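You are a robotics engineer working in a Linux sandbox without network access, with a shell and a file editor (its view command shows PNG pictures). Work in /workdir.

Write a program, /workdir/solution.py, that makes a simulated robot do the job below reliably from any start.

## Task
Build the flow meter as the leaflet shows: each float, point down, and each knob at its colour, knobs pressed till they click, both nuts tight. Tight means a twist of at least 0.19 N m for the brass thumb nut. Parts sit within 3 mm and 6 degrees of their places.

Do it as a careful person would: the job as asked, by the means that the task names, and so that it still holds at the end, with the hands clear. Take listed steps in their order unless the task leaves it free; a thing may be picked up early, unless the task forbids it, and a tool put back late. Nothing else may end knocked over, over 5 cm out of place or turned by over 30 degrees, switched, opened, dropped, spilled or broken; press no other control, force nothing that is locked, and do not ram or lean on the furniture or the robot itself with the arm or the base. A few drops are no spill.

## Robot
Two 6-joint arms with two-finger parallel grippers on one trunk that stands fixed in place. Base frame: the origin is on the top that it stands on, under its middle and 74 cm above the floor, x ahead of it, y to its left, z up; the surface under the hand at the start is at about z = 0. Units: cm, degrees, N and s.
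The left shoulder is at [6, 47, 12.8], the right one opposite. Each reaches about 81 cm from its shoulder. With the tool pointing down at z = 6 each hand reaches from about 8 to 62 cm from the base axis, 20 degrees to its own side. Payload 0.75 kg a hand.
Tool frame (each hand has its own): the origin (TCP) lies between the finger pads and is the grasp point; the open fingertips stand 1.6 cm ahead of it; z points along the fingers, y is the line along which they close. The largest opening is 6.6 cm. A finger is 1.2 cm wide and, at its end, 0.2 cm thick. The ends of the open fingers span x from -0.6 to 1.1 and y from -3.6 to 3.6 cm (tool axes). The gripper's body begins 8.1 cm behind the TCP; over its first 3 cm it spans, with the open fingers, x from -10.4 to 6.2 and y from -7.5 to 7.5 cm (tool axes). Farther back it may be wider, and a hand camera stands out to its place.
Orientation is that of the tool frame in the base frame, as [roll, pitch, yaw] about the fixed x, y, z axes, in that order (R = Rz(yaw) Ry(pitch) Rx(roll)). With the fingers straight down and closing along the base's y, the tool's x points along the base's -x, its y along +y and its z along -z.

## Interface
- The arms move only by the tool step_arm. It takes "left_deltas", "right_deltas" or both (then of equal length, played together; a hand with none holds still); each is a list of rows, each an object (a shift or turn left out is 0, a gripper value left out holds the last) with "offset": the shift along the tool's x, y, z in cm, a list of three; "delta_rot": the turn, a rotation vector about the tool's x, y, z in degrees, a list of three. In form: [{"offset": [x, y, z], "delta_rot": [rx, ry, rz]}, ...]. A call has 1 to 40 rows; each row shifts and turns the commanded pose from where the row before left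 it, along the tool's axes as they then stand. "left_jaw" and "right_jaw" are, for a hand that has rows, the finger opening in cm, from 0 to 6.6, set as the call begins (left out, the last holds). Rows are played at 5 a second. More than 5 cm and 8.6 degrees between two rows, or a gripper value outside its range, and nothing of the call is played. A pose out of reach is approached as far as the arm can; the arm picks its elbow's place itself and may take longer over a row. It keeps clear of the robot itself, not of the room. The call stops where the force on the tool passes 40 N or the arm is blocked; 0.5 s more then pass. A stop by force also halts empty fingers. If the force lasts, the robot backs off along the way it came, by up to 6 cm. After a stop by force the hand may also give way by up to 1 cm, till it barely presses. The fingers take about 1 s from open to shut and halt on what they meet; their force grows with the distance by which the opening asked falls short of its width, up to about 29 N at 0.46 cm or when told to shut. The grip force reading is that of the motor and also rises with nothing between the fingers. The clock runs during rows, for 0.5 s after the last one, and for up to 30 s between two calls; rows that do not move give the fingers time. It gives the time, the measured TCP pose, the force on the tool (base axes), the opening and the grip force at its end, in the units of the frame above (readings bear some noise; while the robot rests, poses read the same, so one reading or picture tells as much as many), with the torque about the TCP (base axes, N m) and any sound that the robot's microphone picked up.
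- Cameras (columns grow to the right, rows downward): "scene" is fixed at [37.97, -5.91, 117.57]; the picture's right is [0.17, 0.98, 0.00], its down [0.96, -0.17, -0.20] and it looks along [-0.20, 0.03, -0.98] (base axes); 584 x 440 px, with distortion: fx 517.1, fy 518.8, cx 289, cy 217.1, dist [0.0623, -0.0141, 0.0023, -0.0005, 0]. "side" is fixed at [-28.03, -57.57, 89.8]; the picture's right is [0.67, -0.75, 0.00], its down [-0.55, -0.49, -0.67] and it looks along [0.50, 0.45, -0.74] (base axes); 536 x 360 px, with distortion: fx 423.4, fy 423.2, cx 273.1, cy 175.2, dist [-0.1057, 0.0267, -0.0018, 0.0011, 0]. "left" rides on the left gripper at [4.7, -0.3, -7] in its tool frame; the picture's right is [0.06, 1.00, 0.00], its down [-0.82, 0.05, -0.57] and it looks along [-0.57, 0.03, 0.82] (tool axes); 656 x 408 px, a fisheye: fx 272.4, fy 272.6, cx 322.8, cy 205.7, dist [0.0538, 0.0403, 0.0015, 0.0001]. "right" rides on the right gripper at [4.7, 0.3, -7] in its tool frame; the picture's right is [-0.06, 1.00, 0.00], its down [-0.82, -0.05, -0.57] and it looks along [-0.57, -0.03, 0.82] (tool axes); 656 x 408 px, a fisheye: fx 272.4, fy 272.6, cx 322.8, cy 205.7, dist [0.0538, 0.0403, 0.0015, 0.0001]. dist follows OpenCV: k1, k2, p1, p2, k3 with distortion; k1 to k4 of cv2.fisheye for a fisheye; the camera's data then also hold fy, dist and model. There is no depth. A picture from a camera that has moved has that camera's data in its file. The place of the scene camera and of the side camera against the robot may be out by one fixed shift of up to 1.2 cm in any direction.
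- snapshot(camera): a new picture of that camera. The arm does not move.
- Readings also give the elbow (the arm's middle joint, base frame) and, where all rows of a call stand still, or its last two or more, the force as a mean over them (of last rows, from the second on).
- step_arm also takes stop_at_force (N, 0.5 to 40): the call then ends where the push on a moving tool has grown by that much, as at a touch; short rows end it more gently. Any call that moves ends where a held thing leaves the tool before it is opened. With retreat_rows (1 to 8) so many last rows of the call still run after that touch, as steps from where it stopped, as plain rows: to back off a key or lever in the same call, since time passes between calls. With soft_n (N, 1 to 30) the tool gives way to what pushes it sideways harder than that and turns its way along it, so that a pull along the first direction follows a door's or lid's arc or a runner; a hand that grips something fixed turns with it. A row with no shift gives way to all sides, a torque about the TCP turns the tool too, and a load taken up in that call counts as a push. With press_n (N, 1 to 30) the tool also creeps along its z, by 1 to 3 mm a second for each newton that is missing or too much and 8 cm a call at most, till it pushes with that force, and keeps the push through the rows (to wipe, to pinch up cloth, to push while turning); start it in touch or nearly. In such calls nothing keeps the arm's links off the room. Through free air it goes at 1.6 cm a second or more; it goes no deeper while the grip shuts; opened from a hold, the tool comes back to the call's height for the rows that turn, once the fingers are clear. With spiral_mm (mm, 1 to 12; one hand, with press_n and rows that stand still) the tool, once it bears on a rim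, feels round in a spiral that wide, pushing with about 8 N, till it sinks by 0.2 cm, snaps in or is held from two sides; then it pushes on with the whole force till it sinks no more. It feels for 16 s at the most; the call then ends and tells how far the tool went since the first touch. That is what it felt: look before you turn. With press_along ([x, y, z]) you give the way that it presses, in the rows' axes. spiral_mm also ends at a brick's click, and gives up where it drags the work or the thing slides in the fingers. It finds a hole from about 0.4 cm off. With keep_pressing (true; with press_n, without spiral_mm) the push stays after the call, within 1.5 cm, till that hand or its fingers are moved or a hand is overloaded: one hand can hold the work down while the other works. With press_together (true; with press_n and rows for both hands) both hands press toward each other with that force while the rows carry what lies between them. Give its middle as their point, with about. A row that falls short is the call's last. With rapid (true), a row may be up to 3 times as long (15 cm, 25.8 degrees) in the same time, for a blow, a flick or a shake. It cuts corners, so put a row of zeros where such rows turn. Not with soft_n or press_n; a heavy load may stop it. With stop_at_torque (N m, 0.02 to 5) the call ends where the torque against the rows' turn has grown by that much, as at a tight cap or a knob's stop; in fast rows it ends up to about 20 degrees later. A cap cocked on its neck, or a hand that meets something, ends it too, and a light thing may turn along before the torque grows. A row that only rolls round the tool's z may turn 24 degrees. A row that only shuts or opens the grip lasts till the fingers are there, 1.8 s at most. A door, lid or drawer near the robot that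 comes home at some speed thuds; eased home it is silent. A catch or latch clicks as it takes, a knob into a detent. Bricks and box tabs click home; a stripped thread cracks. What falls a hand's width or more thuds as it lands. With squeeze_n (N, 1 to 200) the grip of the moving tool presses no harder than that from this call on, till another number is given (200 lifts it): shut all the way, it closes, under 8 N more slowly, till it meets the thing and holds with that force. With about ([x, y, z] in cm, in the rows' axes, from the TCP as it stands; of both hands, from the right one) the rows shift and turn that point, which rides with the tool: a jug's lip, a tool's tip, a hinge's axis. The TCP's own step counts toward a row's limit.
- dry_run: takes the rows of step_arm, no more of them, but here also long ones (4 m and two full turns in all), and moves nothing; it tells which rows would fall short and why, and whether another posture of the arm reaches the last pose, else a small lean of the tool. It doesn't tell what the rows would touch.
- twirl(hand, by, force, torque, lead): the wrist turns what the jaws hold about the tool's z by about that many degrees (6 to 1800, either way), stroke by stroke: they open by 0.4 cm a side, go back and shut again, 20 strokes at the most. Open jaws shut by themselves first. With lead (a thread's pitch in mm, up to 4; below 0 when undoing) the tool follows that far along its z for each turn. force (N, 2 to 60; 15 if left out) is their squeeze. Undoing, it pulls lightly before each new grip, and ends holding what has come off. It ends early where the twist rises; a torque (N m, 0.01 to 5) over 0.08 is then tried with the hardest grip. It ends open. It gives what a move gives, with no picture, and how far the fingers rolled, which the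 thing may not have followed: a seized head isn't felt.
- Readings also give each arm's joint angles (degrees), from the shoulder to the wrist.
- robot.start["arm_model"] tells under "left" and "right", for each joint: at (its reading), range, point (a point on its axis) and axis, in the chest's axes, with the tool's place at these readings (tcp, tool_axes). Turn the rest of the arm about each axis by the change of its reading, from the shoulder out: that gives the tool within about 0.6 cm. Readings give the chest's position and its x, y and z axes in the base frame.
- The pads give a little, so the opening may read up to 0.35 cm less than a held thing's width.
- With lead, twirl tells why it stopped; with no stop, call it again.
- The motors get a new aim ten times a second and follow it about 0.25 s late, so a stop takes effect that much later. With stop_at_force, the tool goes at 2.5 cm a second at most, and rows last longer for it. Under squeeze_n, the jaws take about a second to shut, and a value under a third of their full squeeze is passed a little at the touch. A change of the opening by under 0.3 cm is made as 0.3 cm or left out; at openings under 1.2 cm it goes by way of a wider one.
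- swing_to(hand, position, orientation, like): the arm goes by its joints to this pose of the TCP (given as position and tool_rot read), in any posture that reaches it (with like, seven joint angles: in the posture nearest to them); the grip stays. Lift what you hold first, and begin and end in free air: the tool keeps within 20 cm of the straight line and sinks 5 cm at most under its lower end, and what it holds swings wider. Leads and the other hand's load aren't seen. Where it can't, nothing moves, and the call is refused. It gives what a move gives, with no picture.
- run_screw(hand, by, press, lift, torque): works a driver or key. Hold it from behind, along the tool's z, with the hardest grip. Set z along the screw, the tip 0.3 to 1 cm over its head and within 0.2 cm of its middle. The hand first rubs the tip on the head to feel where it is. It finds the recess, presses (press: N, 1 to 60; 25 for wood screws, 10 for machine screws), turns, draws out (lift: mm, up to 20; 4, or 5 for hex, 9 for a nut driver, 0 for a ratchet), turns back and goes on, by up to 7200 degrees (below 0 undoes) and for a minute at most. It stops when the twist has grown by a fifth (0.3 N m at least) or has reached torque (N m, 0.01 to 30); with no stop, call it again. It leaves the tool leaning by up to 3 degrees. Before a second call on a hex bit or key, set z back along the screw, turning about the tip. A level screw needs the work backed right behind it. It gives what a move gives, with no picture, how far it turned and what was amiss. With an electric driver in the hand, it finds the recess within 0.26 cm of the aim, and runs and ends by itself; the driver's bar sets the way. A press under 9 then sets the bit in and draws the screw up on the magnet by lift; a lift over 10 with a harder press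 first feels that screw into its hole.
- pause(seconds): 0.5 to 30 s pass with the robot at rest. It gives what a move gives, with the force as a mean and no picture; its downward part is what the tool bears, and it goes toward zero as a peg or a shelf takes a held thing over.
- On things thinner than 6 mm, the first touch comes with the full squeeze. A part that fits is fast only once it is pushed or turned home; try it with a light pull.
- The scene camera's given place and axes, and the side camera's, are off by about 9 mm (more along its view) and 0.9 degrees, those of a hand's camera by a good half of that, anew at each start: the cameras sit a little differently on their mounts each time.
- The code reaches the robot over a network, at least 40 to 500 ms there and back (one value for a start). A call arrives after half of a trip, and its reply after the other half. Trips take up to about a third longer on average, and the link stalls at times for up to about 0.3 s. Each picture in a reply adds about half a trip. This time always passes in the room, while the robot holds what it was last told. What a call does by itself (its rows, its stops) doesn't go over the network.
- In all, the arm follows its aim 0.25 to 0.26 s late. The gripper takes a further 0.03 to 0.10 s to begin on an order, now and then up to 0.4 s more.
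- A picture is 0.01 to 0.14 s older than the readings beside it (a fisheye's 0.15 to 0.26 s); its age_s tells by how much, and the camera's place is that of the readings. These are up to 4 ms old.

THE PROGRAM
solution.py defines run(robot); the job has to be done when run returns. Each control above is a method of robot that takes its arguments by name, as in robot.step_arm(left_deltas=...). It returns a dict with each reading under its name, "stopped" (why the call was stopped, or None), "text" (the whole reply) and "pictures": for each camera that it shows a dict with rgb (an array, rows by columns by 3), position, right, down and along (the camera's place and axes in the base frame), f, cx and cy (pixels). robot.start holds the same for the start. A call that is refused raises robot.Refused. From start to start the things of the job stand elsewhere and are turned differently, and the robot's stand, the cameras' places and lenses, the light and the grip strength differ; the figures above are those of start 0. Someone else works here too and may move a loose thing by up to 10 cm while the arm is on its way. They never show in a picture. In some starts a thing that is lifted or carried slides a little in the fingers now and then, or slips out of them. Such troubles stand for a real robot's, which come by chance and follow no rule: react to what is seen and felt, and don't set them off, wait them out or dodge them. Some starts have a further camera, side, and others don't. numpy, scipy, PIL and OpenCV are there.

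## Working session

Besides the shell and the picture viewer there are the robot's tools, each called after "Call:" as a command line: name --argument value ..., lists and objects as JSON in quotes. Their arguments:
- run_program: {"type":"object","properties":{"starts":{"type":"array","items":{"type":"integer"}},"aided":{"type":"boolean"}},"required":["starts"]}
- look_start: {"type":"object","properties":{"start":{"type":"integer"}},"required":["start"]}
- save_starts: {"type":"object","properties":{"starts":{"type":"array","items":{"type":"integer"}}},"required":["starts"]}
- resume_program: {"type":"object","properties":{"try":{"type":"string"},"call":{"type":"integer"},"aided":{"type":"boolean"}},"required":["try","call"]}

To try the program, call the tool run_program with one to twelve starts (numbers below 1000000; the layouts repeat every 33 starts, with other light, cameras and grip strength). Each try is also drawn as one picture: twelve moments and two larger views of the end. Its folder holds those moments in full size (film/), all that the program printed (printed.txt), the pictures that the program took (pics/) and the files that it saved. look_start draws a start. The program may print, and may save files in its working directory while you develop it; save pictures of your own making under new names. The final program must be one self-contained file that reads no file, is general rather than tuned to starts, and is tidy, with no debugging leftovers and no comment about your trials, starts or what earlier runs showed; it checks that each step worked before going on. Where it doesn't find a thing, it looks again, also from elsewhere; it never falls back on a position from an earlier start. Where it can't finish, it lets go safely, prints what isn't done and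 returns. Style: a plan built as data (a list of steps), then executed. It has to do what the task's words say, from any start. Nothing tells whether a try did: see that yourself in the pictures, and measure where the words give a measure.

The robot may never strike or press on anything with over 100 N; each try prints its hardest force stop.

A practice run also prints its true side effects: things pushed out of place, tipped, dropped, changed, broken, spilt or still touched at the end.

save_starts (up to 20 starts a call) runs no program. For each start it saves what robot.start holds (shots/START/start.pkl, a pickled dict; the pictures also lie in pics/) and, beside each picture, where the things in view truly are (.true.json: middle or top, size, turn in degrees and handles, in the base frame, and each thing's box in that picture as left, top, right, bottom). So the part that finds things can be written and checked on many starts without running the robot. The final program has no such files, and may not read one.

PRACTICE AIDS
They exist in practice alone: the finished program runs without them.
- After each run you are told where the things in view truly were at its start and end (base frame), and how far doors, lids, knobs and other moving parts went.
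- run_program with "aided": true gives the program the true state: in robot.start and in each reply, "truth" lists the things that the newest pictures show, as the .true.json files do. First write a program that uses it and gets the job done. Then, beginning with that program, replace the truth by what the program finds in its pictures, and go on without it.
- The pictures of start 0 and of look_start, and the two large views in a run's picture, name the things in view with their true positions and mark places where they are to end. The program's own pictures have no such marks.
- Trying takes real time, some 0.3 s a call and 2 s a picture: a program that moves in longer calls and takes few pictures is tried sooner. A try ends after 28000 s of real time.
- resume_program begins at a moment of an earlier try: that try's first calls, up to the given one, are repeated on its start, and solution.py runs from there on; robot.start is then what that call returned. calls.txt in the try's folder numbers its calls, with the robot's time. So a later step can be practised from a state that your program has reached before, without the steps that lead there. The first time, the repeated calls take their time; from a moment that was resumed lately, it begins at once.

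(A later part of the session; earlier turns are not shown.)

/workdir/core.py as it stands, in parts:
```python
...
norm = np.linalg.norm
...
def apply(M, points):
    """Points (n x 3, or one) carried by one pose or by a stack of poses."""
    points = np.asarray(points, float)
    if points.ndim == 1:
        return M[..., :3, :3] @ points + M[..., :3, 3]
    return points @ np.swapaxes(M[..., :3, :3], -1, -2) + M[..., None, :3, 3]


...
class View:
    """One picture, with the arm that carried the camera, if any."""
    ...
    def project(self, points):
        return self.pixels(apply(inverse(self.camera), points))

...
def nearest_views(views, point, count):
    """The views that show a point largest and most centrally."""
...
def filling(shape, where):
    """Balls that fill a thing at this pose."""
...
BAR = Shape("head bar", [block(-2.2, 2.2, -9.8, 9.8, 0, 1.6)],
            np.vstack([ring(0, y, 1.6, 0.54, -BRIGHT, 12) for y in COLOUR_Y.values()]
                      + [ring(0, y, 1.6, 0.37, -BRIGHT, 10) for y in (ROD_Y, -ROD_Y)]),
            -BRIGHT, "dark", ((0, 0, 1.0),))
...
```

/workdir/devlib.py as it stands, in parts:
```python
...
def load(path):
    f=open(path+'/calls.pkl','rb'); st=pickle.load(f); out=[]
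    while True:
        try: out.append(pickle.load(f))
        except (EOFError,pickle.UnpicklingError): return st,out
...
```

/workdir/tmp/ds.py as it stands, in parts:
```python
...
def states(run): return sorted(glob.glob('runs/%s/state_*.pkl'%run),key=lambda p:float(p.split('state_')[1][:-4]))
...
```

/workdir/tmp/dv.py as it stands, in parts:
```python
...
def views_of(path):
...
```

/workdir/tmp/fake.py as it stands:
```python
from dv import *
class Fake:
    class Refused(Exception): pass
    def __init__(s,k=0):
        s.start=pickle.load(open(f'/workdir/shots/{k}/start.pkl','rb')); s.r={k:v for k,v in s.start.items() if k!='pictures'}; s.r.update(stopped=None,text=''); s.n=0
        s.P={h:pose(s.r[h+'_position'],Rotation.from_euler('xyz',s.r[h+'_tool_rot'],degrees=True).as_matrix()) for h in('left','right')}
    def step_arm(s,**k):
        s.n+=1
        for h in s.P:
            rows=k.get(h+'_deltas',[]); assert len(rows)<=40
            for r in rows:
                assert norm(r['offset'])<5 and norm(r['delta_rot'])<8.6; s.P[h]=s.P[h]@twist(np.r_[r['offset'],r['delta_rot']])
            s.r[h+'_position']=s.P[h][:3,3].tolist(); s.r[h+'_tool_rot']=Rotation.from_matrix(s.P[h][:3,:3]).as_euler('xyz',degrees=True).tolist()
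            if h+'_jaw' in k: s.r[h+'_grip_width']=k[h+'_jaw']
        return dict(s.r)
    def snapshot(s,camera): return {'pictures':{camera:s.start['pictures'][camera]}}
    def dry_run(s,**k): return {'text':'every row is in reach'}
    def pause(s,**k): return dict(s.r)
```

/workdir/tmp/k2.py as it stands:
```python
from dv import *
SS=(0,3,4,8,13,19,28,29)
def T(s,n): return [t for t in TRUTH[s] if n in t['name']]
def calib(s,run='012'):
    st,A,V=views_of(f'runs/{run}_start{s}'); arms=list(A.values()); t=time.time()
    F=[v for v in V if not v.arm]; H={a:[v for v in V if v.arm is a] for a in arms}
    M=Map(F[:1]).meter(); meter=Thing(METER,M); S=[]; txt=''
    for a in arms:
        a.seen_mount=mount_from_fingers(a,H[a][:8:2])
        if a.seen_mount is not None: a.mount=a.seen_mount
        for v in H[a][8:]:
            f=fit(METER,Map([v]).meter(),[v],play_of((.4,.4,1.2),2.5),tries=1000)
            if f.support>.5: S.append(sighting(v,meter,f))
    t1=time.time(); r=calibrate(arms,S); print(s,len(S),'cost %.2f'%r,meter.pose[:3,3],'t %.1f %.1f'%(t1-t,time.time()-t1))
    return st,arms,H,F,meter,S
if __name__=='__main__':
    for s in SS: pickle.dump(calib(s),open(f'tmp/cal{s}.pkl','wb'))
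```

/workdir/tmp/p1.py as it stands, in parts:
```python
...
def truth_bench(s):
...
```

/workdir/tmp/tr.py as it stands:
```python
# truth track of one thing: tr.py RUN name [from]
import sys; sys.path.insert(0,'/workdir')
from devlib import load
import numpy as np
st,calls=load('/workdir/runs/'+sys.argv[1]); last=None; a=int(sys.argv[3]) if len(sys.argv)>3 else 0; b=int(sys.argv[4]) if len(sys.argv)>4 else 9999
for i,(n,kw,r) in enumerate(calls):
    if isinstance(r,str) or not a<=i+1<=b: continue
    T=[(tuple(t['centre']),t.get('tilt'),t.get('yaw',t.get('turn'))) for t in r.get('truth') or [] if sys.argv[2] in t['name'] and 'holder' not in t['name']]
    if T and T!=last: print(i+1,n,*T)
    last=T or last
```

```bash
cd /workdir && cat devlib.py build.py tmp/fd.py tmp/ds.py tmp/dv.py tmp/drop_tail.py tmp/p1.py tmp/q8.py tmp/st.py
```

```text
"""dev only: records all robot calls so that a run can be looked into afterwards"""
import pickle, traceback, sys, time, numpy as np
class Recorder:
    def __init__(s,robot):
        s._r=robot; s.start=robot.start; s.Refused=robot.Refused; s.n=0; s._f=open('calls.pkl','wb'); pickle.dump(robot.start,s._f); s.last=robot.start; s.base=0; s.truth=robot.start.get('truth')
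    def __getattr__(s,name):
        def call(**kw):
            s.n+=1
            try: r=getattr(s._r,name)(**kw)
            except s.Refused as e: pickle.dump((name,kw,str(e)),s._f); s._f.flush(); raise
            pickle.dump((name,kw,r),s._f); s._f.flush(); s.last=r if 'time_s' in r else s.last; s.truth=r.get('truth'); return r
        return call
    def __reduce__(s): return (type(None),())
def load(path):
    f=open(path+'/calls.pkl','rb'); st=pickle.load(f); out=[]
    while True:
        try: out.append(pickle.load(f))
        except (EOFError,pickle.UnpicklingError): return st,out
class Replay:
    class Refused(Exception): pass
    class End(BaseException): pass
    def __init__(s,path,stop=None): s.start,s.calls=load(path); s.n=0; s.stop=stop or len(s.calls); s.last=s.start
    def __getattr__(s,name):
        def call(**kw):
            if s.n>=s.stop: raise s.End()
            nm,k,r=s.calls[s.n]; s.n+=1
            if nm!=name: raise s.End(f'diverged at {s.n}: {name} for {nm}')
            if isinstance(r,str): raise s.Refused(r)
            s.last=r; return r
        return call
    def __reduce__(s): return (type(None),())
def guarded(f,*a):
    try: return f(*a)
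    except Exception:
        t=traceback.format_exc(); open('error.txt','w').write(t); print('CRASH',' | '.join(l.strip() for l in t.splitlines()[-7:] if not set(l.strip())<=set('^~ ')))
def save_state(bench,extra=None):
    import core
    r=bench.robot; n=r.n+getattr(r,'base',0); t=r.last['time_s']
    names={id(v):v.name for v in shapes_of(core)}
    class P(pickle.Pickler):
        def persistent_id(s,o): return names.get(id(o))
    with open('state_%.1f.pkl'%t,'wb') as f: P(f).dump((bench,extra,n))
    print('[state call %d t %.0f]'%(n,t))
def shapes_of(core):
    L=[v for v in vars(core).values() if isinstance(v,core.Shape)]
    return L+list(core.KNOBS.values())+list(core.FLOATS.values())
def read_state(path,robot=None):
    import core
    names={v.name:v for v in shapes_of(core)}
    class U(pickle.Unpickler):
        def persistent_load(s,k): return names[k]
    bench,extra,n=U(open(path,'rb')).load(); bench.robot=robot
    for a in bench.arms: a.robot=robot
    if robot is not None: robot.base=n
    return bench,extra
def resume_state(robot):
    import glob,os,re
    t=robot.start['time_s']
    if t<1: return None
    k=re.search(r'start(\d+)',os.getcwd()).group(1); best=None
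    for f in sorted(glob.glob('/workdir/runs/*_start%s/state_*.pkl'%k)):
        if abs(float(f.split('state_')[1][:-4])-t)<1.5:
            b,e=read_state(f,robot); d=max(np.abs(np.array(robot.start[a.side+'_position'])-a.reading[:3,3]).max() for a in b.arms)
            if best is None or d<=best[0]: best=(d,f)
    print('resumed',best); b,e=read_state(best[1],robot)
    for a in b.arms: a.read(robot.start)
    return b,e

def dev_run(G,robot):
    """runs the program of globals G with a recorder, a log file with the truth beside estimates, and saved states"""
    import types,os,re,glob
    rec=Recorder(robot); f=open('log.txt','w'); B=[]; t0=time.time(); ns=types.SimpleNamespace(**G)
    def log(text,part=None,where=None):
        if part is not None and B and B[0].meter is not None:
            m=B[0].meter.pose[:3,3]; off=m-np.array([round((m[0]-2)/5)*5+2,round(m[1]/5)*5,0]); c=G['apply'](where,part.shape.middle)-off*[1,1,0]
            w=part.shape.name.split(); T=[t for t in rec.truth or [] if all(x in t['name'] for x in w) and 'holder' not in t['name']]
            if T:
                t=min(T,key=lambda t:np.linalg.norm(c-t['centre'])); text+=' | err %s tilt %.0f/%s'%(np.round(c-t['centre'],2),G['tilt_of'](where),t.get('tilt'))
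        f.write('%4d %5.0f %s\n'%(rec.n+rec.base,rec.last['time_s'],text)); f.flush()
    G['log']=log
    names={v.name:v for v in shapes_of(ns)}; ids={id(v):k for k,v in names.items()}
    class P(pickle.Pickler):
        def persistent_id(s,o): return ids.get(id(o))
        def reducer_override(s,o):
            if isinstance(o,type) and G.get(o.__name__) is o: return (_cls,(o.__name__,))
            return NotImplemented
    class U(pickle.Unpickler):
        def persistent_load(s,k): return names[k]
    _G.update(G)
    def carry_out(bench,step):
        k=[i for i,s in enumerate(G['PLAN']) if s is step][0]
        with open('state_%.1f.pkl'%rec.last['time_s'],'wb') as g: P(g).dump((bench,k,rec.n+rec.base))
        log('STEP %d real %.0f'%(k,time.time()-t0)); G['_carry_out'](bench,step)
    G['carry_out']=carry_out
    init=G['Bench'].__init__
    def init2(s,r): init(s,r); B.append(s)
    G['Bench'].__init__=init2
    def go():
        if robot.start['time_s']<1: return G['_run'](rec)
        k=re.search(r'start(\d+)',os.getcwd()).group(1); best=None
        for p in sorted(glob.glob('/workdir/runs/*_start%s/state_*.pkl'%k)):
            if abs(float(p.split('state_')[1][:-4])-robot.start['time_s'])<4:
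                try: b,e,n=U(open(p,'rb')).load()
                except Exception: continue
                d=max(np.abs(np.array(robot.start[a.side+'_position'])-a.reading[:3,3]).max() for a in b.arms)
                if best is None or d<=best[0]: best=(d,p,b,e,n)
        d,p,b,e,rec.base=best; print('resumed',round(d,2),p[-30:]); b.robot=rec; B.append(b)
        for a in b.arms: a.robot=rec; a.read(robot.start)
        if 'dev_main' in G: return G['dev_main'](b,e)
        for step in G['PLAN'][e:G.get('LAST',99)]: carry_out(b,step)
        G["withdraw"](b)
    guarded(go); log('END real %.0f'%(time.time()-t0))
_G={}
def _cls(name): return _G[name]
def load_state(path):
    import core; _G.update(vars(core)); names={v.name:v for v in shapes_of(core)}
    class U(pickle.Unpickler):
        def persistent_load(s,k): return names[k]
    return U(open(path,'rb')).load()
import glob,sys,re
src=''.join(open(f).read() for f in sorted(glob.glob('/workdir/src/*.py')))
open('/workdir/core.py','w').write(src)
if 'dev' in sys.argv: open('/workdir/solution.py','w').write(src+'\n\n'+open('/workdir/tmp/tail.py').read())
if 'final' in sys.argv:
    src=re.sub(r'\n\ndef log\(.*\n.*\n','',src)
    src=re.sub(r'\n\ndef report\(.*\n(    .*\n)+','',src)
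    src=re.sub(r' *for .*:\n *log\(.*\n(?! {8,})','',src)
    src=re.sub(r'(?m)^ *(log|report)\(.*\n','',src)
    compile(src,'solution.py','exec'); open('/workdir/solution.py','w').write(src)
# finder data set from the drop runs
from dr import *
import os
core.log=lambda *a: None
def dataset(run):
    f=f'tmp/fd_{run}.pkl'
    bench,k,n0=load_state(states(run)[-1]); arms={a.side:a for a in bench.arms}
    if not os.path.exists(f):
        st,calls=load('runs/'+run); L=[]
        for i,(nm,kw,r) in enumerate(calls):
            if isinstance(r,str) or i<n0-2: continue
            if nm=='snapshot' and kw['camera'] in arms: L.append((kw['camera'],r['pictures'][kw['camera']],last))
            elif 'left_position' in r: last={k:v for k,v in r.items() if k not in('pictures','truth')}
        pickle.dump((L,final_truth(run)),open(f,'wb'))
    L,T=pickle.load(open(f,'rb')); V=[]
    for side,pic,r in L: arms[side].read(r); V.append(View(pic,arms[side]))
    m=bench.meter.pose[:3,3]; off=(m-np.array([round((m[0]-2)/5)*5+2,round(m[1]/5)*5,0]))*[1,1,0]
    for t in T: t['c']=np.array(t['centre'])+off
    return bench,V,T
RUNS=['031_start0','031_start7','031_start12','031_start16']
def crop(v,p,size=110,sc=2.5):
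    uv=v.project(p); im=cv2.getRectSubPix(v.rgb[:,:,::-1].copy(),(size,size),tuple(uv.tolist())); return cv2.resize(im,None,fx=sc,fy=sc,interpolation=cv2.INTER_CUBIC)
if __name__=='__main__':
    ims=[]
    for run in RUNS:
        b,V,T=dataset(run)
        for t in T:
            nm=t['name']
            if ('tube' in nm and t['centre'][2]!=5.1) or ('knob' in nm and t['tilt']>10) or ('sleeve' in nm and t['tilt']>10) or ('float' in nm and t['tilt']>100):
                v=nearest_views(V,t['c'],1)[0]; small='knob' in nm or 'float' in nm
                im=crop(v,t['c'],44 if small else 132,6 if small else 2); cv2.putText(im,'%s %s t%d'%(run[9:],nm[-10:],t['tilt']),(3,14),0,.5,(0,255,255)); ims.append(im)
    while len(ims)%5: ims.append(0*ims[0])
    cv2.imwrite('tmp/o.png',np.vstack([np.hstack(ims[i:i+5]) for i in range(0,len(ims),5)]))
# data set of in-hand pictures: (run, call, shape name, view, nominal load pose, true slide, hiders' things)
from dv import *
import glob
def states(run): return sorted(glob.glob('runs/%s/state_*.pkl'%run),key=lambda p:float(p.split('state_')[1][:-4]))
SH={'knob':KNOBS,'float':FLOATS,'stopper':STOPPER,'sleeve':SLEEVE,'tube':TUBE,'plate':PLATE,'bar':BAR}
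def build(run):
    st,calls=load('runs/'+run); S=[load_state(f) for f in states(run)]; out=[]
    bench=S[0][0]; arms={a.side:a for a in bench.arms}
    m=bench.meter.pose[:3,3]; off=(m-np.array([round((m[0]-2)/5)*5+2,round(m[1]/5)*5,0]))*[1,1,0]
    last=None; hold={}
    for i,(n,kw,r) in enumerate(calls):
        if isinstance(r,str) or i+1<S[0][2]: continue
        b,k,_=[s for s in S if s[2]<=i][-1] if i>=S[0][2] else S[0]
        if n=='snapshot':
            a=arms[kw['camera']]; last=View(r['pictures'][a.side],a)
            if a.side in hold:
                sh,g,i0,things=hold[a.side]; out.append(dict(run=run,call=i+1,grip_call=i0,name=sh.name,view=last,grip=g,things=things))
        elif 'left_position' in r:
            for a in arms.values():
                a.read(r)
                if kw.get(a.side+'_jaw')==0 and a.opening>.12 and len(kw[a.side+'_deltas'])==1 and calls[i-1][0]=='snapshot':
                    sh=PLAN[k].shape; C=[t for t in b.things if t.shape is sh and t.state in('loose','racked')]
                    if not C: continue
                    t=min(C,key=lambda t:norm((t.middle-a.pose[:3,3])[:2]))
                    if norm((t.middle-a.pose[:3,3])[:2])>3.5 or tilt_of(t.pose)>10: continue
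                    if t.state=='racked': w=locate(b,last,t,.2,0)
                    else: w=fit(sh,t.pose,[last],resting_play(sh,t.pose,.25,3),None,600).pose
                    hold[a.side]=(sh,centred(sh,inverse(a.pose)@w),i+1,[(x.shape.name,x.pose) for x in b.standing(t)])
                elif kw.get(a.side+'_jaw',0)>0: hold.pop(a.side,None)
    return out
def shapes(): return {v.name:v for v in shapes_of(core)}
if __name__=='__main__':
    core.log=lambda *a: None
    D=[]
    for run in sys.argv[2:]:
        d=build(run); D+=d; print(run,len(d))
    for d in D: d['view'].arm.robot=None; d['view'].arm.reply=None; d['view'].arm.load=None
    pickle.dump(D,open(sys.argv[1],'wb'))
import sys,pickle,time; sys.path.insert(0,'/workdir'); sys.path.insert(0,'/workdir/tmp')
from core import *
import core; View.known=(None,None)
from devlib import *
from plot import *
np.set_printoptions(precision=2,suppress=True,linewidth=220)
class St:
    def __init__(s,st): s.start=st
def views_of(path):
    st,calls=load(path); A={h:Arm(St(st),h) for h in('left','right')}; V=[]
    for i,(n,kw,r) in enumerate(calls):
        if isinstance(r,str): continue
        if n=='snapshot':
            c=kw['camera']; v=View(r['pictures'][c],A.get(c)); v.call=i+1; v.truth=r.get('truth'); V.append(v)
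        elif 'left_position' in r:
            for a in A.values(): a.read(r)
    return st,A,V
def show(view,items,sc=2,crop=None,hiders=None,gamma=1,label=''):
    im=cv2.resize(np.uint8(255*(view.rgb[:,:,::-1]/255)**gamma),None,fx=sc,fy=sc,interpolation=cv2.INTER_CUBIC); allu=[]
    for (sh,wh),col in zip(items,[(255,0,255),(0,255,255),(255,255,0)]*20):
        e=visible_edges(sh,wh,view,hiders); uv=view.project(apply(wh,e[:,:3])); allu+=list(uv)
        for u in uv: cv2.circle(im,tuple(np.round(((u+.5)*sc-.5)*8).astype(int)),7,col,-1,cv2.LINE_AA,3)
    if crop:
        c=np.mean(allu,0) if allu else np.array(view.rgb.shape[1::-1])/2
        im=cv2.getRectSubPix(im,(int(crop[0]*sc),int(crop[1]*sc)),tuple(np.round(c*sc).tolist()))
    cv2.putText(im,label,(3,14),0,.5,(0,255,255)); return im
TRUTH={s:list(t.values()) if isinstance(t,dict) else t for s,t in pickle.load(open('/workdir/tmp/allt.pkl','rb')).items()}
def shape_fit(model,p,obs,sp,rounds=4,reaches=(4,2.5,1.6,1.6,1.6,1.6,1.6,1.6),own=True,verbose=True):
    """obs: list of groups [prior pose, spread, pose, [(view, world->cam matrix)...]]; model(p,view)->Shape"""
    p=np.array(p,float); p0=p.copy(); n=len(p)
    for rd in range(rounds):
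        H=np.diag(1/np.square(sp)); g=H@(p0-p); keep=[]; rs=[]; ws=[]
        for o in obs:
            JJ=[];rr=[];ww=[]
            for v,C in o[3]:
                tc=C@o[2]; eye=inverse(tc)[:3,3]
                def ed(q):
                    s=model(q,v); return s.edges if s.profile is None else np.vstack([s.edges,s.silhouette(eye)])
                E=ed(p); vis=model(p,v).outline(eye); m=(np.abs(E[:,None,:3]-vis[None,:,:3]).sum(-1)<1e-9).any(1)
                P=apply(tc,E[:,:3]); m&=v.within(v.pixels(P))&(P[:,2]>0)
                if own: m&=~v.behind_fingers(P,0.08)
                if len(o)>4 and o[4] is not None: m&=~hidden(o[4],apply(o[2],E[:,:3]),inverse(C)[:3,3],0.05)
                if m.sum()<5: continue
                e=E[m]; uv,nm=edge_pixels(e,tc,v); off,stg=find_edges(v,uv,nm,e[:,9:],reaches[rd])
                sl=1e3*((v.pixels(apply(tc,e[:,None,:3]+1e-3*np.eye(3)))-uv[:,None])*nm[:,None]).sum(-1)
                Jp=[]
                for i in range(n):
                    E2=ed(p+1e-5*np.eye(n)[i]); Jp.append(((E2[m,:3]-e[:,:3])*sl).sum(1)/1e-5 if len(E2)==len(E) else np.zeros(len(e)))
                JJ.append(np.c_[sl,np.radians(np.cross(e[:,:3],sl)),np.array(Jp).T]); rr.append(off); ww.append(stg/(1+(off/(.5*reaches[rd]))**2)**2)
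            if not JJ: continue
            J=np.vstack(JJ); r=np.concatenate(rr); w=np.concatenate(ww); rs.append(r); ws.append(w); N=J.T@(J*w[:,None]); b=J.T@(w*r)
            Pr=np.diag(1/np.square(np.maximum(o[1],1e-4))); A=N[:6,:6]+Pr; bb=b[:6]-Pr@twist_of(inverse(o[0])@o[2]); B=N[:6,6:]
            H=H+N[6:,6:]-B.T@np.linalg.solve(A,B); g=g+b[6:]-B.T@np.linalg.solve(A,bb); keep.append((o,A,B,bb))
        d=np.linalg.solve(H,g); p=p+d
        for o,A,B,bb in keep: o[2]=o[2]@twist(np.linalg.solve(A,bb-B@d))
        r=np.concatenate(rs); w=np.concatenate(ws)
    if verbose: print('rms',np.sqrt((w*r*r).sum()/w.sum()).round(3),'support',w.mean().round(2),'\np ',p.round(3).tolist(),'\nsd',(.3*np.sqrt(np.diag(np.linalg.inv(H)))).round(3).tolist())
    return p
def old_views(path):
    st,log=pickle.load(open(path+'/log.pkl','rb')); A={h:Arm(St(st),h) for h in('left','right')}; V=[]
    for l in log:
        if l[0]=='pic': A[l[1]].read(l[3]); V.append(View(l[2],A[l[1]]))
    return st,A,V
def _drops(rec):
    bench=Bench(rec); get_to_know(bench); rng=np.random.default_rng(int(abs(rec.start['left_position'][0])*100)); gone=[]
    for k,step in enumerate(PLAN[:18]):
        try:
            parts=[p for p in bench.things if p.shape is step.shape and p.state in ('loose','racked') and p not in gone]
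            if not parts: continue
            move=choose_move(bench,parts,step.place(bench.meter),0); gone.append(move.part); pick(bench,move); arm=move.arm; part=move.part
            if rng.random()<.4:
                arm.slide(shifted(arm.pose,-rng.uniform(0,2.5)*Z)); path=arm.divide([arm.joints,raised(arm,arm.pose,2)],1,3)
            else:
                way=bench.space(arm,bench.balls(arm),added=[CLUTTER]).route(arm.joints,raised(arm,over(arm,move.place.pose,0),move.place.entry+2.5))
                path=arm.divide([arm.joints,*way],3.5,6.5,True); n=int(rng.uniform(.05,.75)*len(path))+1
                arm.follow(path[:n]); path=path[n:n+3]
            at=apply(arm.pose@arm.load.pose,part.shape.middle)
            arm.play(path+arm.sag,min(arm.opening+.6,6.6),stop_at_force=40); arm.rest(2); part.state,arm.load='missing',None
            log(f'DROP {part.shape.name} at {at} {arm.sounds}'); arm.sounds.clear(); rise(bench,arm)
        except Trouble as t:
            log(f'TROUBLE {t}'); clear_hands(bench)
    for a in bench.arms: bench.park(a)
    rec.snapshot(camera='scene')
    G=globals(); G['_carry_out']=lambda b,s: None; carry_out(bench,PLAN[0])
    for un in (0,1):
        for arm in bench.arms:
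            bench.park(bench.other(arm)); sweep(bench,arm,un)
    for a in bench.arms: bench.park(a)
_run=_drops
from fake import *
from k2 import T
def truth_bench(s):
    b=Bench(Fake(s)); st=b.robot.start; v=View(st['pictures']['scene'])
    import os
    f=f'/workdir/tmp/lay{s}.pkl'
    if not os.path.exists(f):
        B=pickle.load(open('/workdir/tmp/bases.pkl','rb'))[s]; m=Map([v]); lf=m.leaflet(); m.leave_out([Thing(LEAFLET,lf)])
        pickle.dump((B,lf,[x for x in m.blobs('yellow',7)]),open(f,'wb'))
    B,lf,yb=pickle.load(open(f,'rb')); xy=np.array(B[:3,3][:2] if np.shape(B)==(4,4) else B[:2],float)
    b.meter=Thing(METER,flat(round((xy[0]-2)/5)*5+2,round(xy[1]/5)*5,0))
    t=T(s,'tube'); A=flat(*np.mean([x['centre'][:2] for x in t],0),0,t[0]['yaw']+90); t=T(s,'sleeve'); B=flat(*np.mean([x['centre'][:2] for x in t],0),0,t[0]['yaw']+90); t=T(s,'bar')[0]; C=flat(*t['centre'][:2],0,t['yaw']+90)
    racks=[Thing(TUBE_RACK,A),Thing(SLEEVE_RACK,B)]
    b.things=[b.meter,*racks,*contents(racks[0]),*contents(racks[1]),Thing(BAR,C,'loose')]
    if 36<lf[0,3]<56: b.things.append(Thing(LEAFLET,lf))
    for t in TRUTH[s]:
        n=t['name'].split(); sh={'knob':KNOBS.get(n[0]),'float':FLOATS.get(n[0]),'stopper':STOPPER}.get(n[-1])
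        if sh: b.things.append(Thing(sh,pose(t['centre'],turn(Z,t['yaw'])@turn(Y,t.get('tilt',0)))@pose(-sh.middle),'loose'))
    yb=[x for x in yb if x[1]<b.meter.pose[1,3]+5 and solids_of(b.things+b.fixed).distance(x+.9*Z,3)>.8][:2]
    b.things+=[Thing(NUT,pose(x),'loose') for x in yb]
    return b
if __name__=='__main__':
  for s in map(int,sys.argv[1:]):
    b=truth_bench(s); t0=time.time(); out=''
    for st in PLAN:
        pl=st.place(b.meter); c=[t for t in b.things if t.shape is st.shape and t.state!='placed']
        if not c: out+=' ?'; continue
        out+=' '+st.shape.name.split()[-1][:2]+':'
        for k in range(3):
            try: m=choose_move(b,c,pl,0)
            except Trouble: out+='NONE'; t=c[0]; break
            t=m.part
            if m.cost>4 or not m.is_final: out+='%s%.0f,%.0f/%.0f'%(m.arm.side[0].upper(),180-tilt_of(m.start@inverse(m.grip)),180-tilt_of(m.place.pose@inverse(m.grip)),m.cost)
            if m.is_final: break
            t.pose=m.place.pose; out+='>'
        t.pose=b.meter.pose@pose(st.seat); t.state='placed'
        if out.endswith(':'): out=out[:-4]
    print(s,b.meter.pose[:2,3].astype(int),out,'%.0fs'%(time.time()-t0),flush=True)
from ds import *
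core.log=lambda *a: None
b,k,n=[s for s in map(load_state,states('033_start95')) if s[1]==14][0]
st=PLAN[k]; p=[p for p in b.things if p.shape is PLATE][0]; place=st.place(b.meter); arm=b.arms[1]
for lean in np.arange(30,50.1,2.5):
  row=[]
  for hy in np.arange(-6,6.1,.5):
    best=(-9,'')
    for fl in(0,180):
      for sg in(1,-1):
        g=pose(PAD+.3*Z)@inverse(pose((0,hy*(1 if fl==0 else -1),8.75),downward(90,sg*lean)))
        tool=pose(place.aside)@place.pose@pose(R=turn(Z,fl))@inverse(g); q=arm.joints_for(np.array([shifted(tool,h*Z) for h in(0,1.5,3.3)]))
        if arm.leeway(q).min()<4: continue
        balls=hand_balls(1.3); P=apply(tool,balls[:,:3])
        G=[((solids_of([t]).distance(P,9)-balls[:,3]).min(),t.shape.name) for t in b.standing(p)]
        best=max(best,min(G))
    row.append('     ' if best[0]==-9 else '%4.1f%s'%(best[0],best[1][1]))
  print(lean,' '.join(row))
import sys,re
run,k=sys.argv[1],int(sys.argv[2]); n=int(sys.argv[3]) if len(sys.argv)>3 else 99; on=False; c=0; prev=None
for l in open('/workdir/runs/%s/log.txt'%run):
    if 'STEP' in l: on=('STEP %d '%k) in l; continue
    if on and 'stock' not in l:
        key=(l.split()[0],l.split()[2])
        if key==prev and key[1]=='load' and len(sys.argv)<5: continue
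        prev=key; l=re.sub(r'\s+',' ',l).replace('[ ','[').replace(' ]',']'); l=l.split(' ',3); print(l[1] if l[0]=='' else l[0],*(l[3:] if l[0]=='' else l[2:])); c+=1
        if c>=n: break
```

```bash
cd /workdir && python3 tmp/st.py 033_start74 15 14; cat tmp/ed.py tmp/dr.py; python3 tmp/tr.py 033_start74 bar 640 700 | head -20
```

```text
650 head bar right cost 0.9 final True lean 0 0 at [6.63 -28.4 0.8] opening 5.8 
653 head bar 0.69/81 [0.1 0.09 0.04 -0.03 -0.01 0.02] | err [0.14 0.04 0.04] tilt 0/0 
657 head bar 0.65/73 [-0. -0.12 0.11 0.25 0.02 0.03] | err [0.16 -0.08 0.14] tilt 0/0 
658 grip off [-0. -0.12 0.22 0.46 0.15 -0.17] width 4.37 force 32.7 
661 load 0.03/3 [0.01 0.04 0.02 0.02 -0.36 0.08] w 4.37 | err [0.18 -0.09 0.05] tilt 1/22 
665 load 0.01/2 [0. 0. 0.01 -0. 1.42 0.03] w 4.37 | err [0.03 0.15 0.02] tilt 2/44 
665 meter 0.00/0 [-21.96 -0.04 -0.03 0. 0. -0.35] 
668 load 0.04/5 [-0. -0.02 -0. -0.01 -0.07 -0.07] w 4.37 | err [0.09 0.1 0.01] tilt 1/34 
668 meter 0.00/0 [-21.96 -0.04 -0.03 0. 0. -0.35] 
672 TROUBLE head bar: something is in the right hand's way 
679 load 0.06/7 [0.03 -0.05 0.03 -0.02 -0.46 -0.2] w 4.37 | err [0.17 0.13 -0.05] tilt 1/36 
679 meter 0.98/19 [0.03 -0. -0.01 0.01 0. 0.05] 
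682 load 0.04/5 [-0.02 -0.02 -0. -0.01 0.18 -0.02] w 4.37 | err [0.08 0.18 -0.02] tilt 1/37 
682 meter 0.97/24 [0.04 0.01 -0. 0.02 0.01 0.07] 
def sub(p,*pairs):
    s=open('/workdir/src/'+p).read()
    for a,b in zip(pairs[::2],pairs[1::2]):
        assert a in s,(p,a); s=s.replace(a,b)
    open('/workdir/src/'+p,'w').write(s)
def cut(p,a,b,new):
    s=open('/workdir/src/'+p).read(); i=s.index(a); j=s.index(b,i) if b else len(s); open('/workdir/src/'+p,'w').write(s[:i]+new+s[j:])
from ds import *
def final_truth(run):
    st,calls=load('runs/'+run); n0=load_state(states(run)[-1])[2]; T=[]
    for n,kw,r in calls[n0-1:]:
        if isinstance(r,str): continue
        for t in r.get('truth') or []:
            if 'holder' not in t['name'] and not any(u['name']==t['name'] and norm(np.subtract(u['centre'],t['centre']))<1.5 for u in T): T.append(t)
    return T
if __name__=='__main__':
  for run in sys.argv[1:]:
    print(run); T=final_truth(run)
    if run.endswith('t0'): print(T[0])
    print('; '.join('%s %s t%s'%(t['name'].replace('valve ','').replace('outlet ','').replace('flow ','').replace('spacer ',''),','.join('%.0f'%c for c in t['centre'][:2])+',%.1f'%t['centre'][2],t.get('tilt')) for t in sorted(T,key=lambda t:t['name'].split()[-1])))
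    print(' | '.join(' '.join(l.split()[2:]).replace('DROP ','').replace('[ ','[').replace("heard: ","") for l in open(f'runs/{run}/log.txt') if 'DROP' in l or 'TROUB' in l))
640 pause ((6.6, -28.5, 0.8), 0, 103.0)
659 step_arm ((6.7, -28.9, 5.6), 22, 104.0)
660 pause ((6.7, -28.9, 5.7), 22, 104.0)
662 step_arm ((6.7, -29.2, 11.7), 46, 105.0)
663 step_arm ((20.9, -0.2, 18.2), 44, 91.0)
664 pause ((20.9, -0.1, 18.2), 44, 91.0)
665 snapshot ((21.0, -0.1, 18.2), 44, 91.0)
666 step_arm ((21.1, 0.4, 17.0), 34, 91.0)
667 pause ((21.2, 0.4, 17.0), 34, 90.0)
669 step_arm ((21.3, 0.5, 16.8), 32, 90.0)
670 step_arm ((21.3, 0.6, 16.6), 31, 90.0)
672 step_arm ((21.2, 0.6, 16.6), 31, 91.0)
676 step_arm ((21.6, 0.3, 17.7), 33, 90.0)
677 step_arm ((21.7, 0.1, 18.0), 36, 90.0)
678 pause ((21.7, 0.1, 18.1), 36, 90.0)
680 step_arm ((22.1, 0.0, 17.5), 37, 90.0)
683 step_arm ((22.0, 0.5, 16.7), 32, 90.0)
684 step_arm ((21.9, 0.6, 16.6), 31, 91.0)
686 step_arm ((21.7, 0.5, 16.7), 32, 92.0)
687 pause ((21.7, 0.5, 16.8), 32, 93.0)
```

```bash
cd /workdir && cat > tmp/q9.py <<'E'
from ds import *
st,calls=load('runs/033_start74'); ims=[]
for c in (653,657,661,665):
    r=calls[c-1][2]; p=list(r['pictures'].values())[0]; ims.append(cv2.resize(p['rgb'][:,:,::-1],None,fx=.9,fy=.9))
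cv2.imwrite('tmp/o.png',np.vstack([np.hstack(ims[:2]),np.hstack(ims[2:])]))
for c in range(657,664):
    r=calls[c-1][2]
    if 'right_position' in r: print(c,calls[c-1][0],r['right_position'],r['right_contact_force'],r['right_wrist_torque'],r['right_grip_width'])
E
python3 tmp/q9.py
```

```text
658 step_arm [6.06, -28.81, 1.94] [1.5, -3.1, 7.4] [0.13, -0.13, -0.04] 4.37
659 step_arm [5.91, -29.17, 6.65] [1.7, 0.6, -8.9] [0.37, -0.12, 0.13] 4.37
660 pause [5.91, -29.22, 6.76] [2.7, 1.6, -10.1] [0.33, -0.1, 0.14] 4.37
662 step_arm [5.69, -29.32, 12.74] [1.2, 1.4, -4.5] [0.22, 0.01, 0.04] 4.37
663 step_arm [20.83, -0.32, 19.54] [-3.4, -7.7, -1.6] [-0.38, 0.08, -0.14] 4.37
```

View /workdir/tmp/o.png

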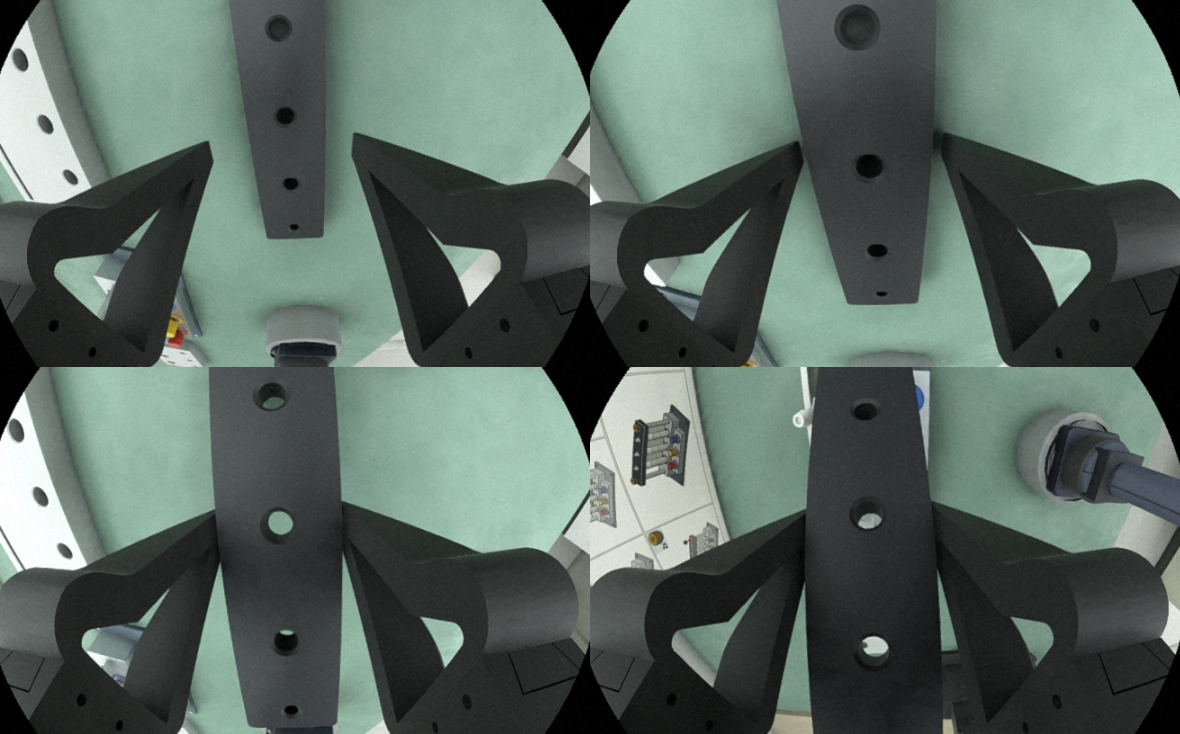

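```bash
cd /workdir && cat > tmp/q9.py <<'E'
from ds import *
st,calls=load('runs/033_start74'); 
b,k,n=[s for s in map(load_state,states('033_start74')) if s[1]==15][0]
bar=[t for t in b.things if t.shape is BAR][0]; print(apply(bar.pose,[(s*2.2,t*9.8,0) for s in(1,-1) for t in (1,-1)]), b.arms[1].shoulder, b.arms[1].misplaced[:3,3])
st,A,V=views_of('runs/033_start74')
for v in V: 
    if v.arm: v.arm=[a for a in b.arms if a.side==v.arm.side][0]; v.known=(None,None)
p=apply(bar.pose,[(0,9.8,1),(0,-9.8,1)]); p=p[p[:,1].argmin()]
ims=[]
for v in nearest_views([v for v in V if v.call<650 and v.arm],p,2)+[View(st['pictures']['scene'])]:
    uv=v.project(p); s=200 if v.arm else 100; ims.append(cv2.resize(cv2.getRectSubPix(np.uint8(255*(v.rgb[:,:,::-1]/255)**.6),(s,s),tuple(uv.tolist())),(400,400),interpolation=cv2.INTER_CUBIC))
cv2.imwrite('tmp/o.png',np.hstack(ims))
E
python3 tmp/q9.py
```

```text
[[  6.56 -18.36   0.  ]
 [ 10.98 -37.45   0.  ]
 [  2.27 -19.35   0.  ]
 [  6.7  -38.45   0.  ]] [  5.98 -46.99  12.79] [-0.03  0.39  0.01]
```

View /workdir/tmp/o.png

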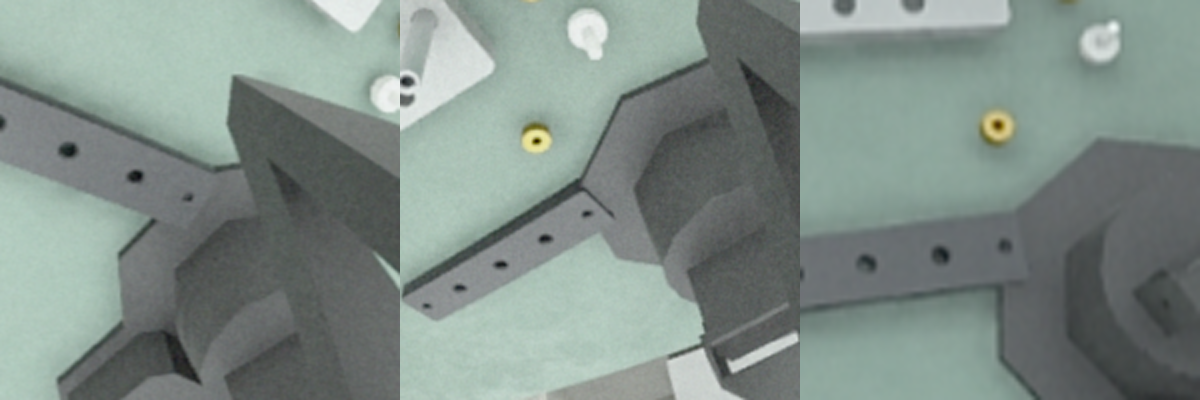

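```bash
cd /workdir/tmp && cat > q10.py <<'E'
from p1 import *
for s in range(33):
    b=truth_bench(s); out=[]
    for t in b.things:
        if t.state in('loose','racked'):
            B=filling(t.shape,t.pose)
            for a in b.arms:
                r=(norm(B[:,:2]-a.shoulder[:2],axis=1)-B[:,3]).min()
                if r<12: out.append('%s %s %.1f'%(t.shape.name,a.side,r))
    if out: print(s,out)
E
python3 q10.py
```

```text
5 ['nut right 10.4']
8 ['head bar right 8.4']
9 ['head bar right 11.1']
13 ['blue knob left 10.3']
16 ['yellow knob left 11.9']
24 ['nut right 11.1']
30 ['head bar right 11.0']
31 ['yellow knob left 11.6']
```

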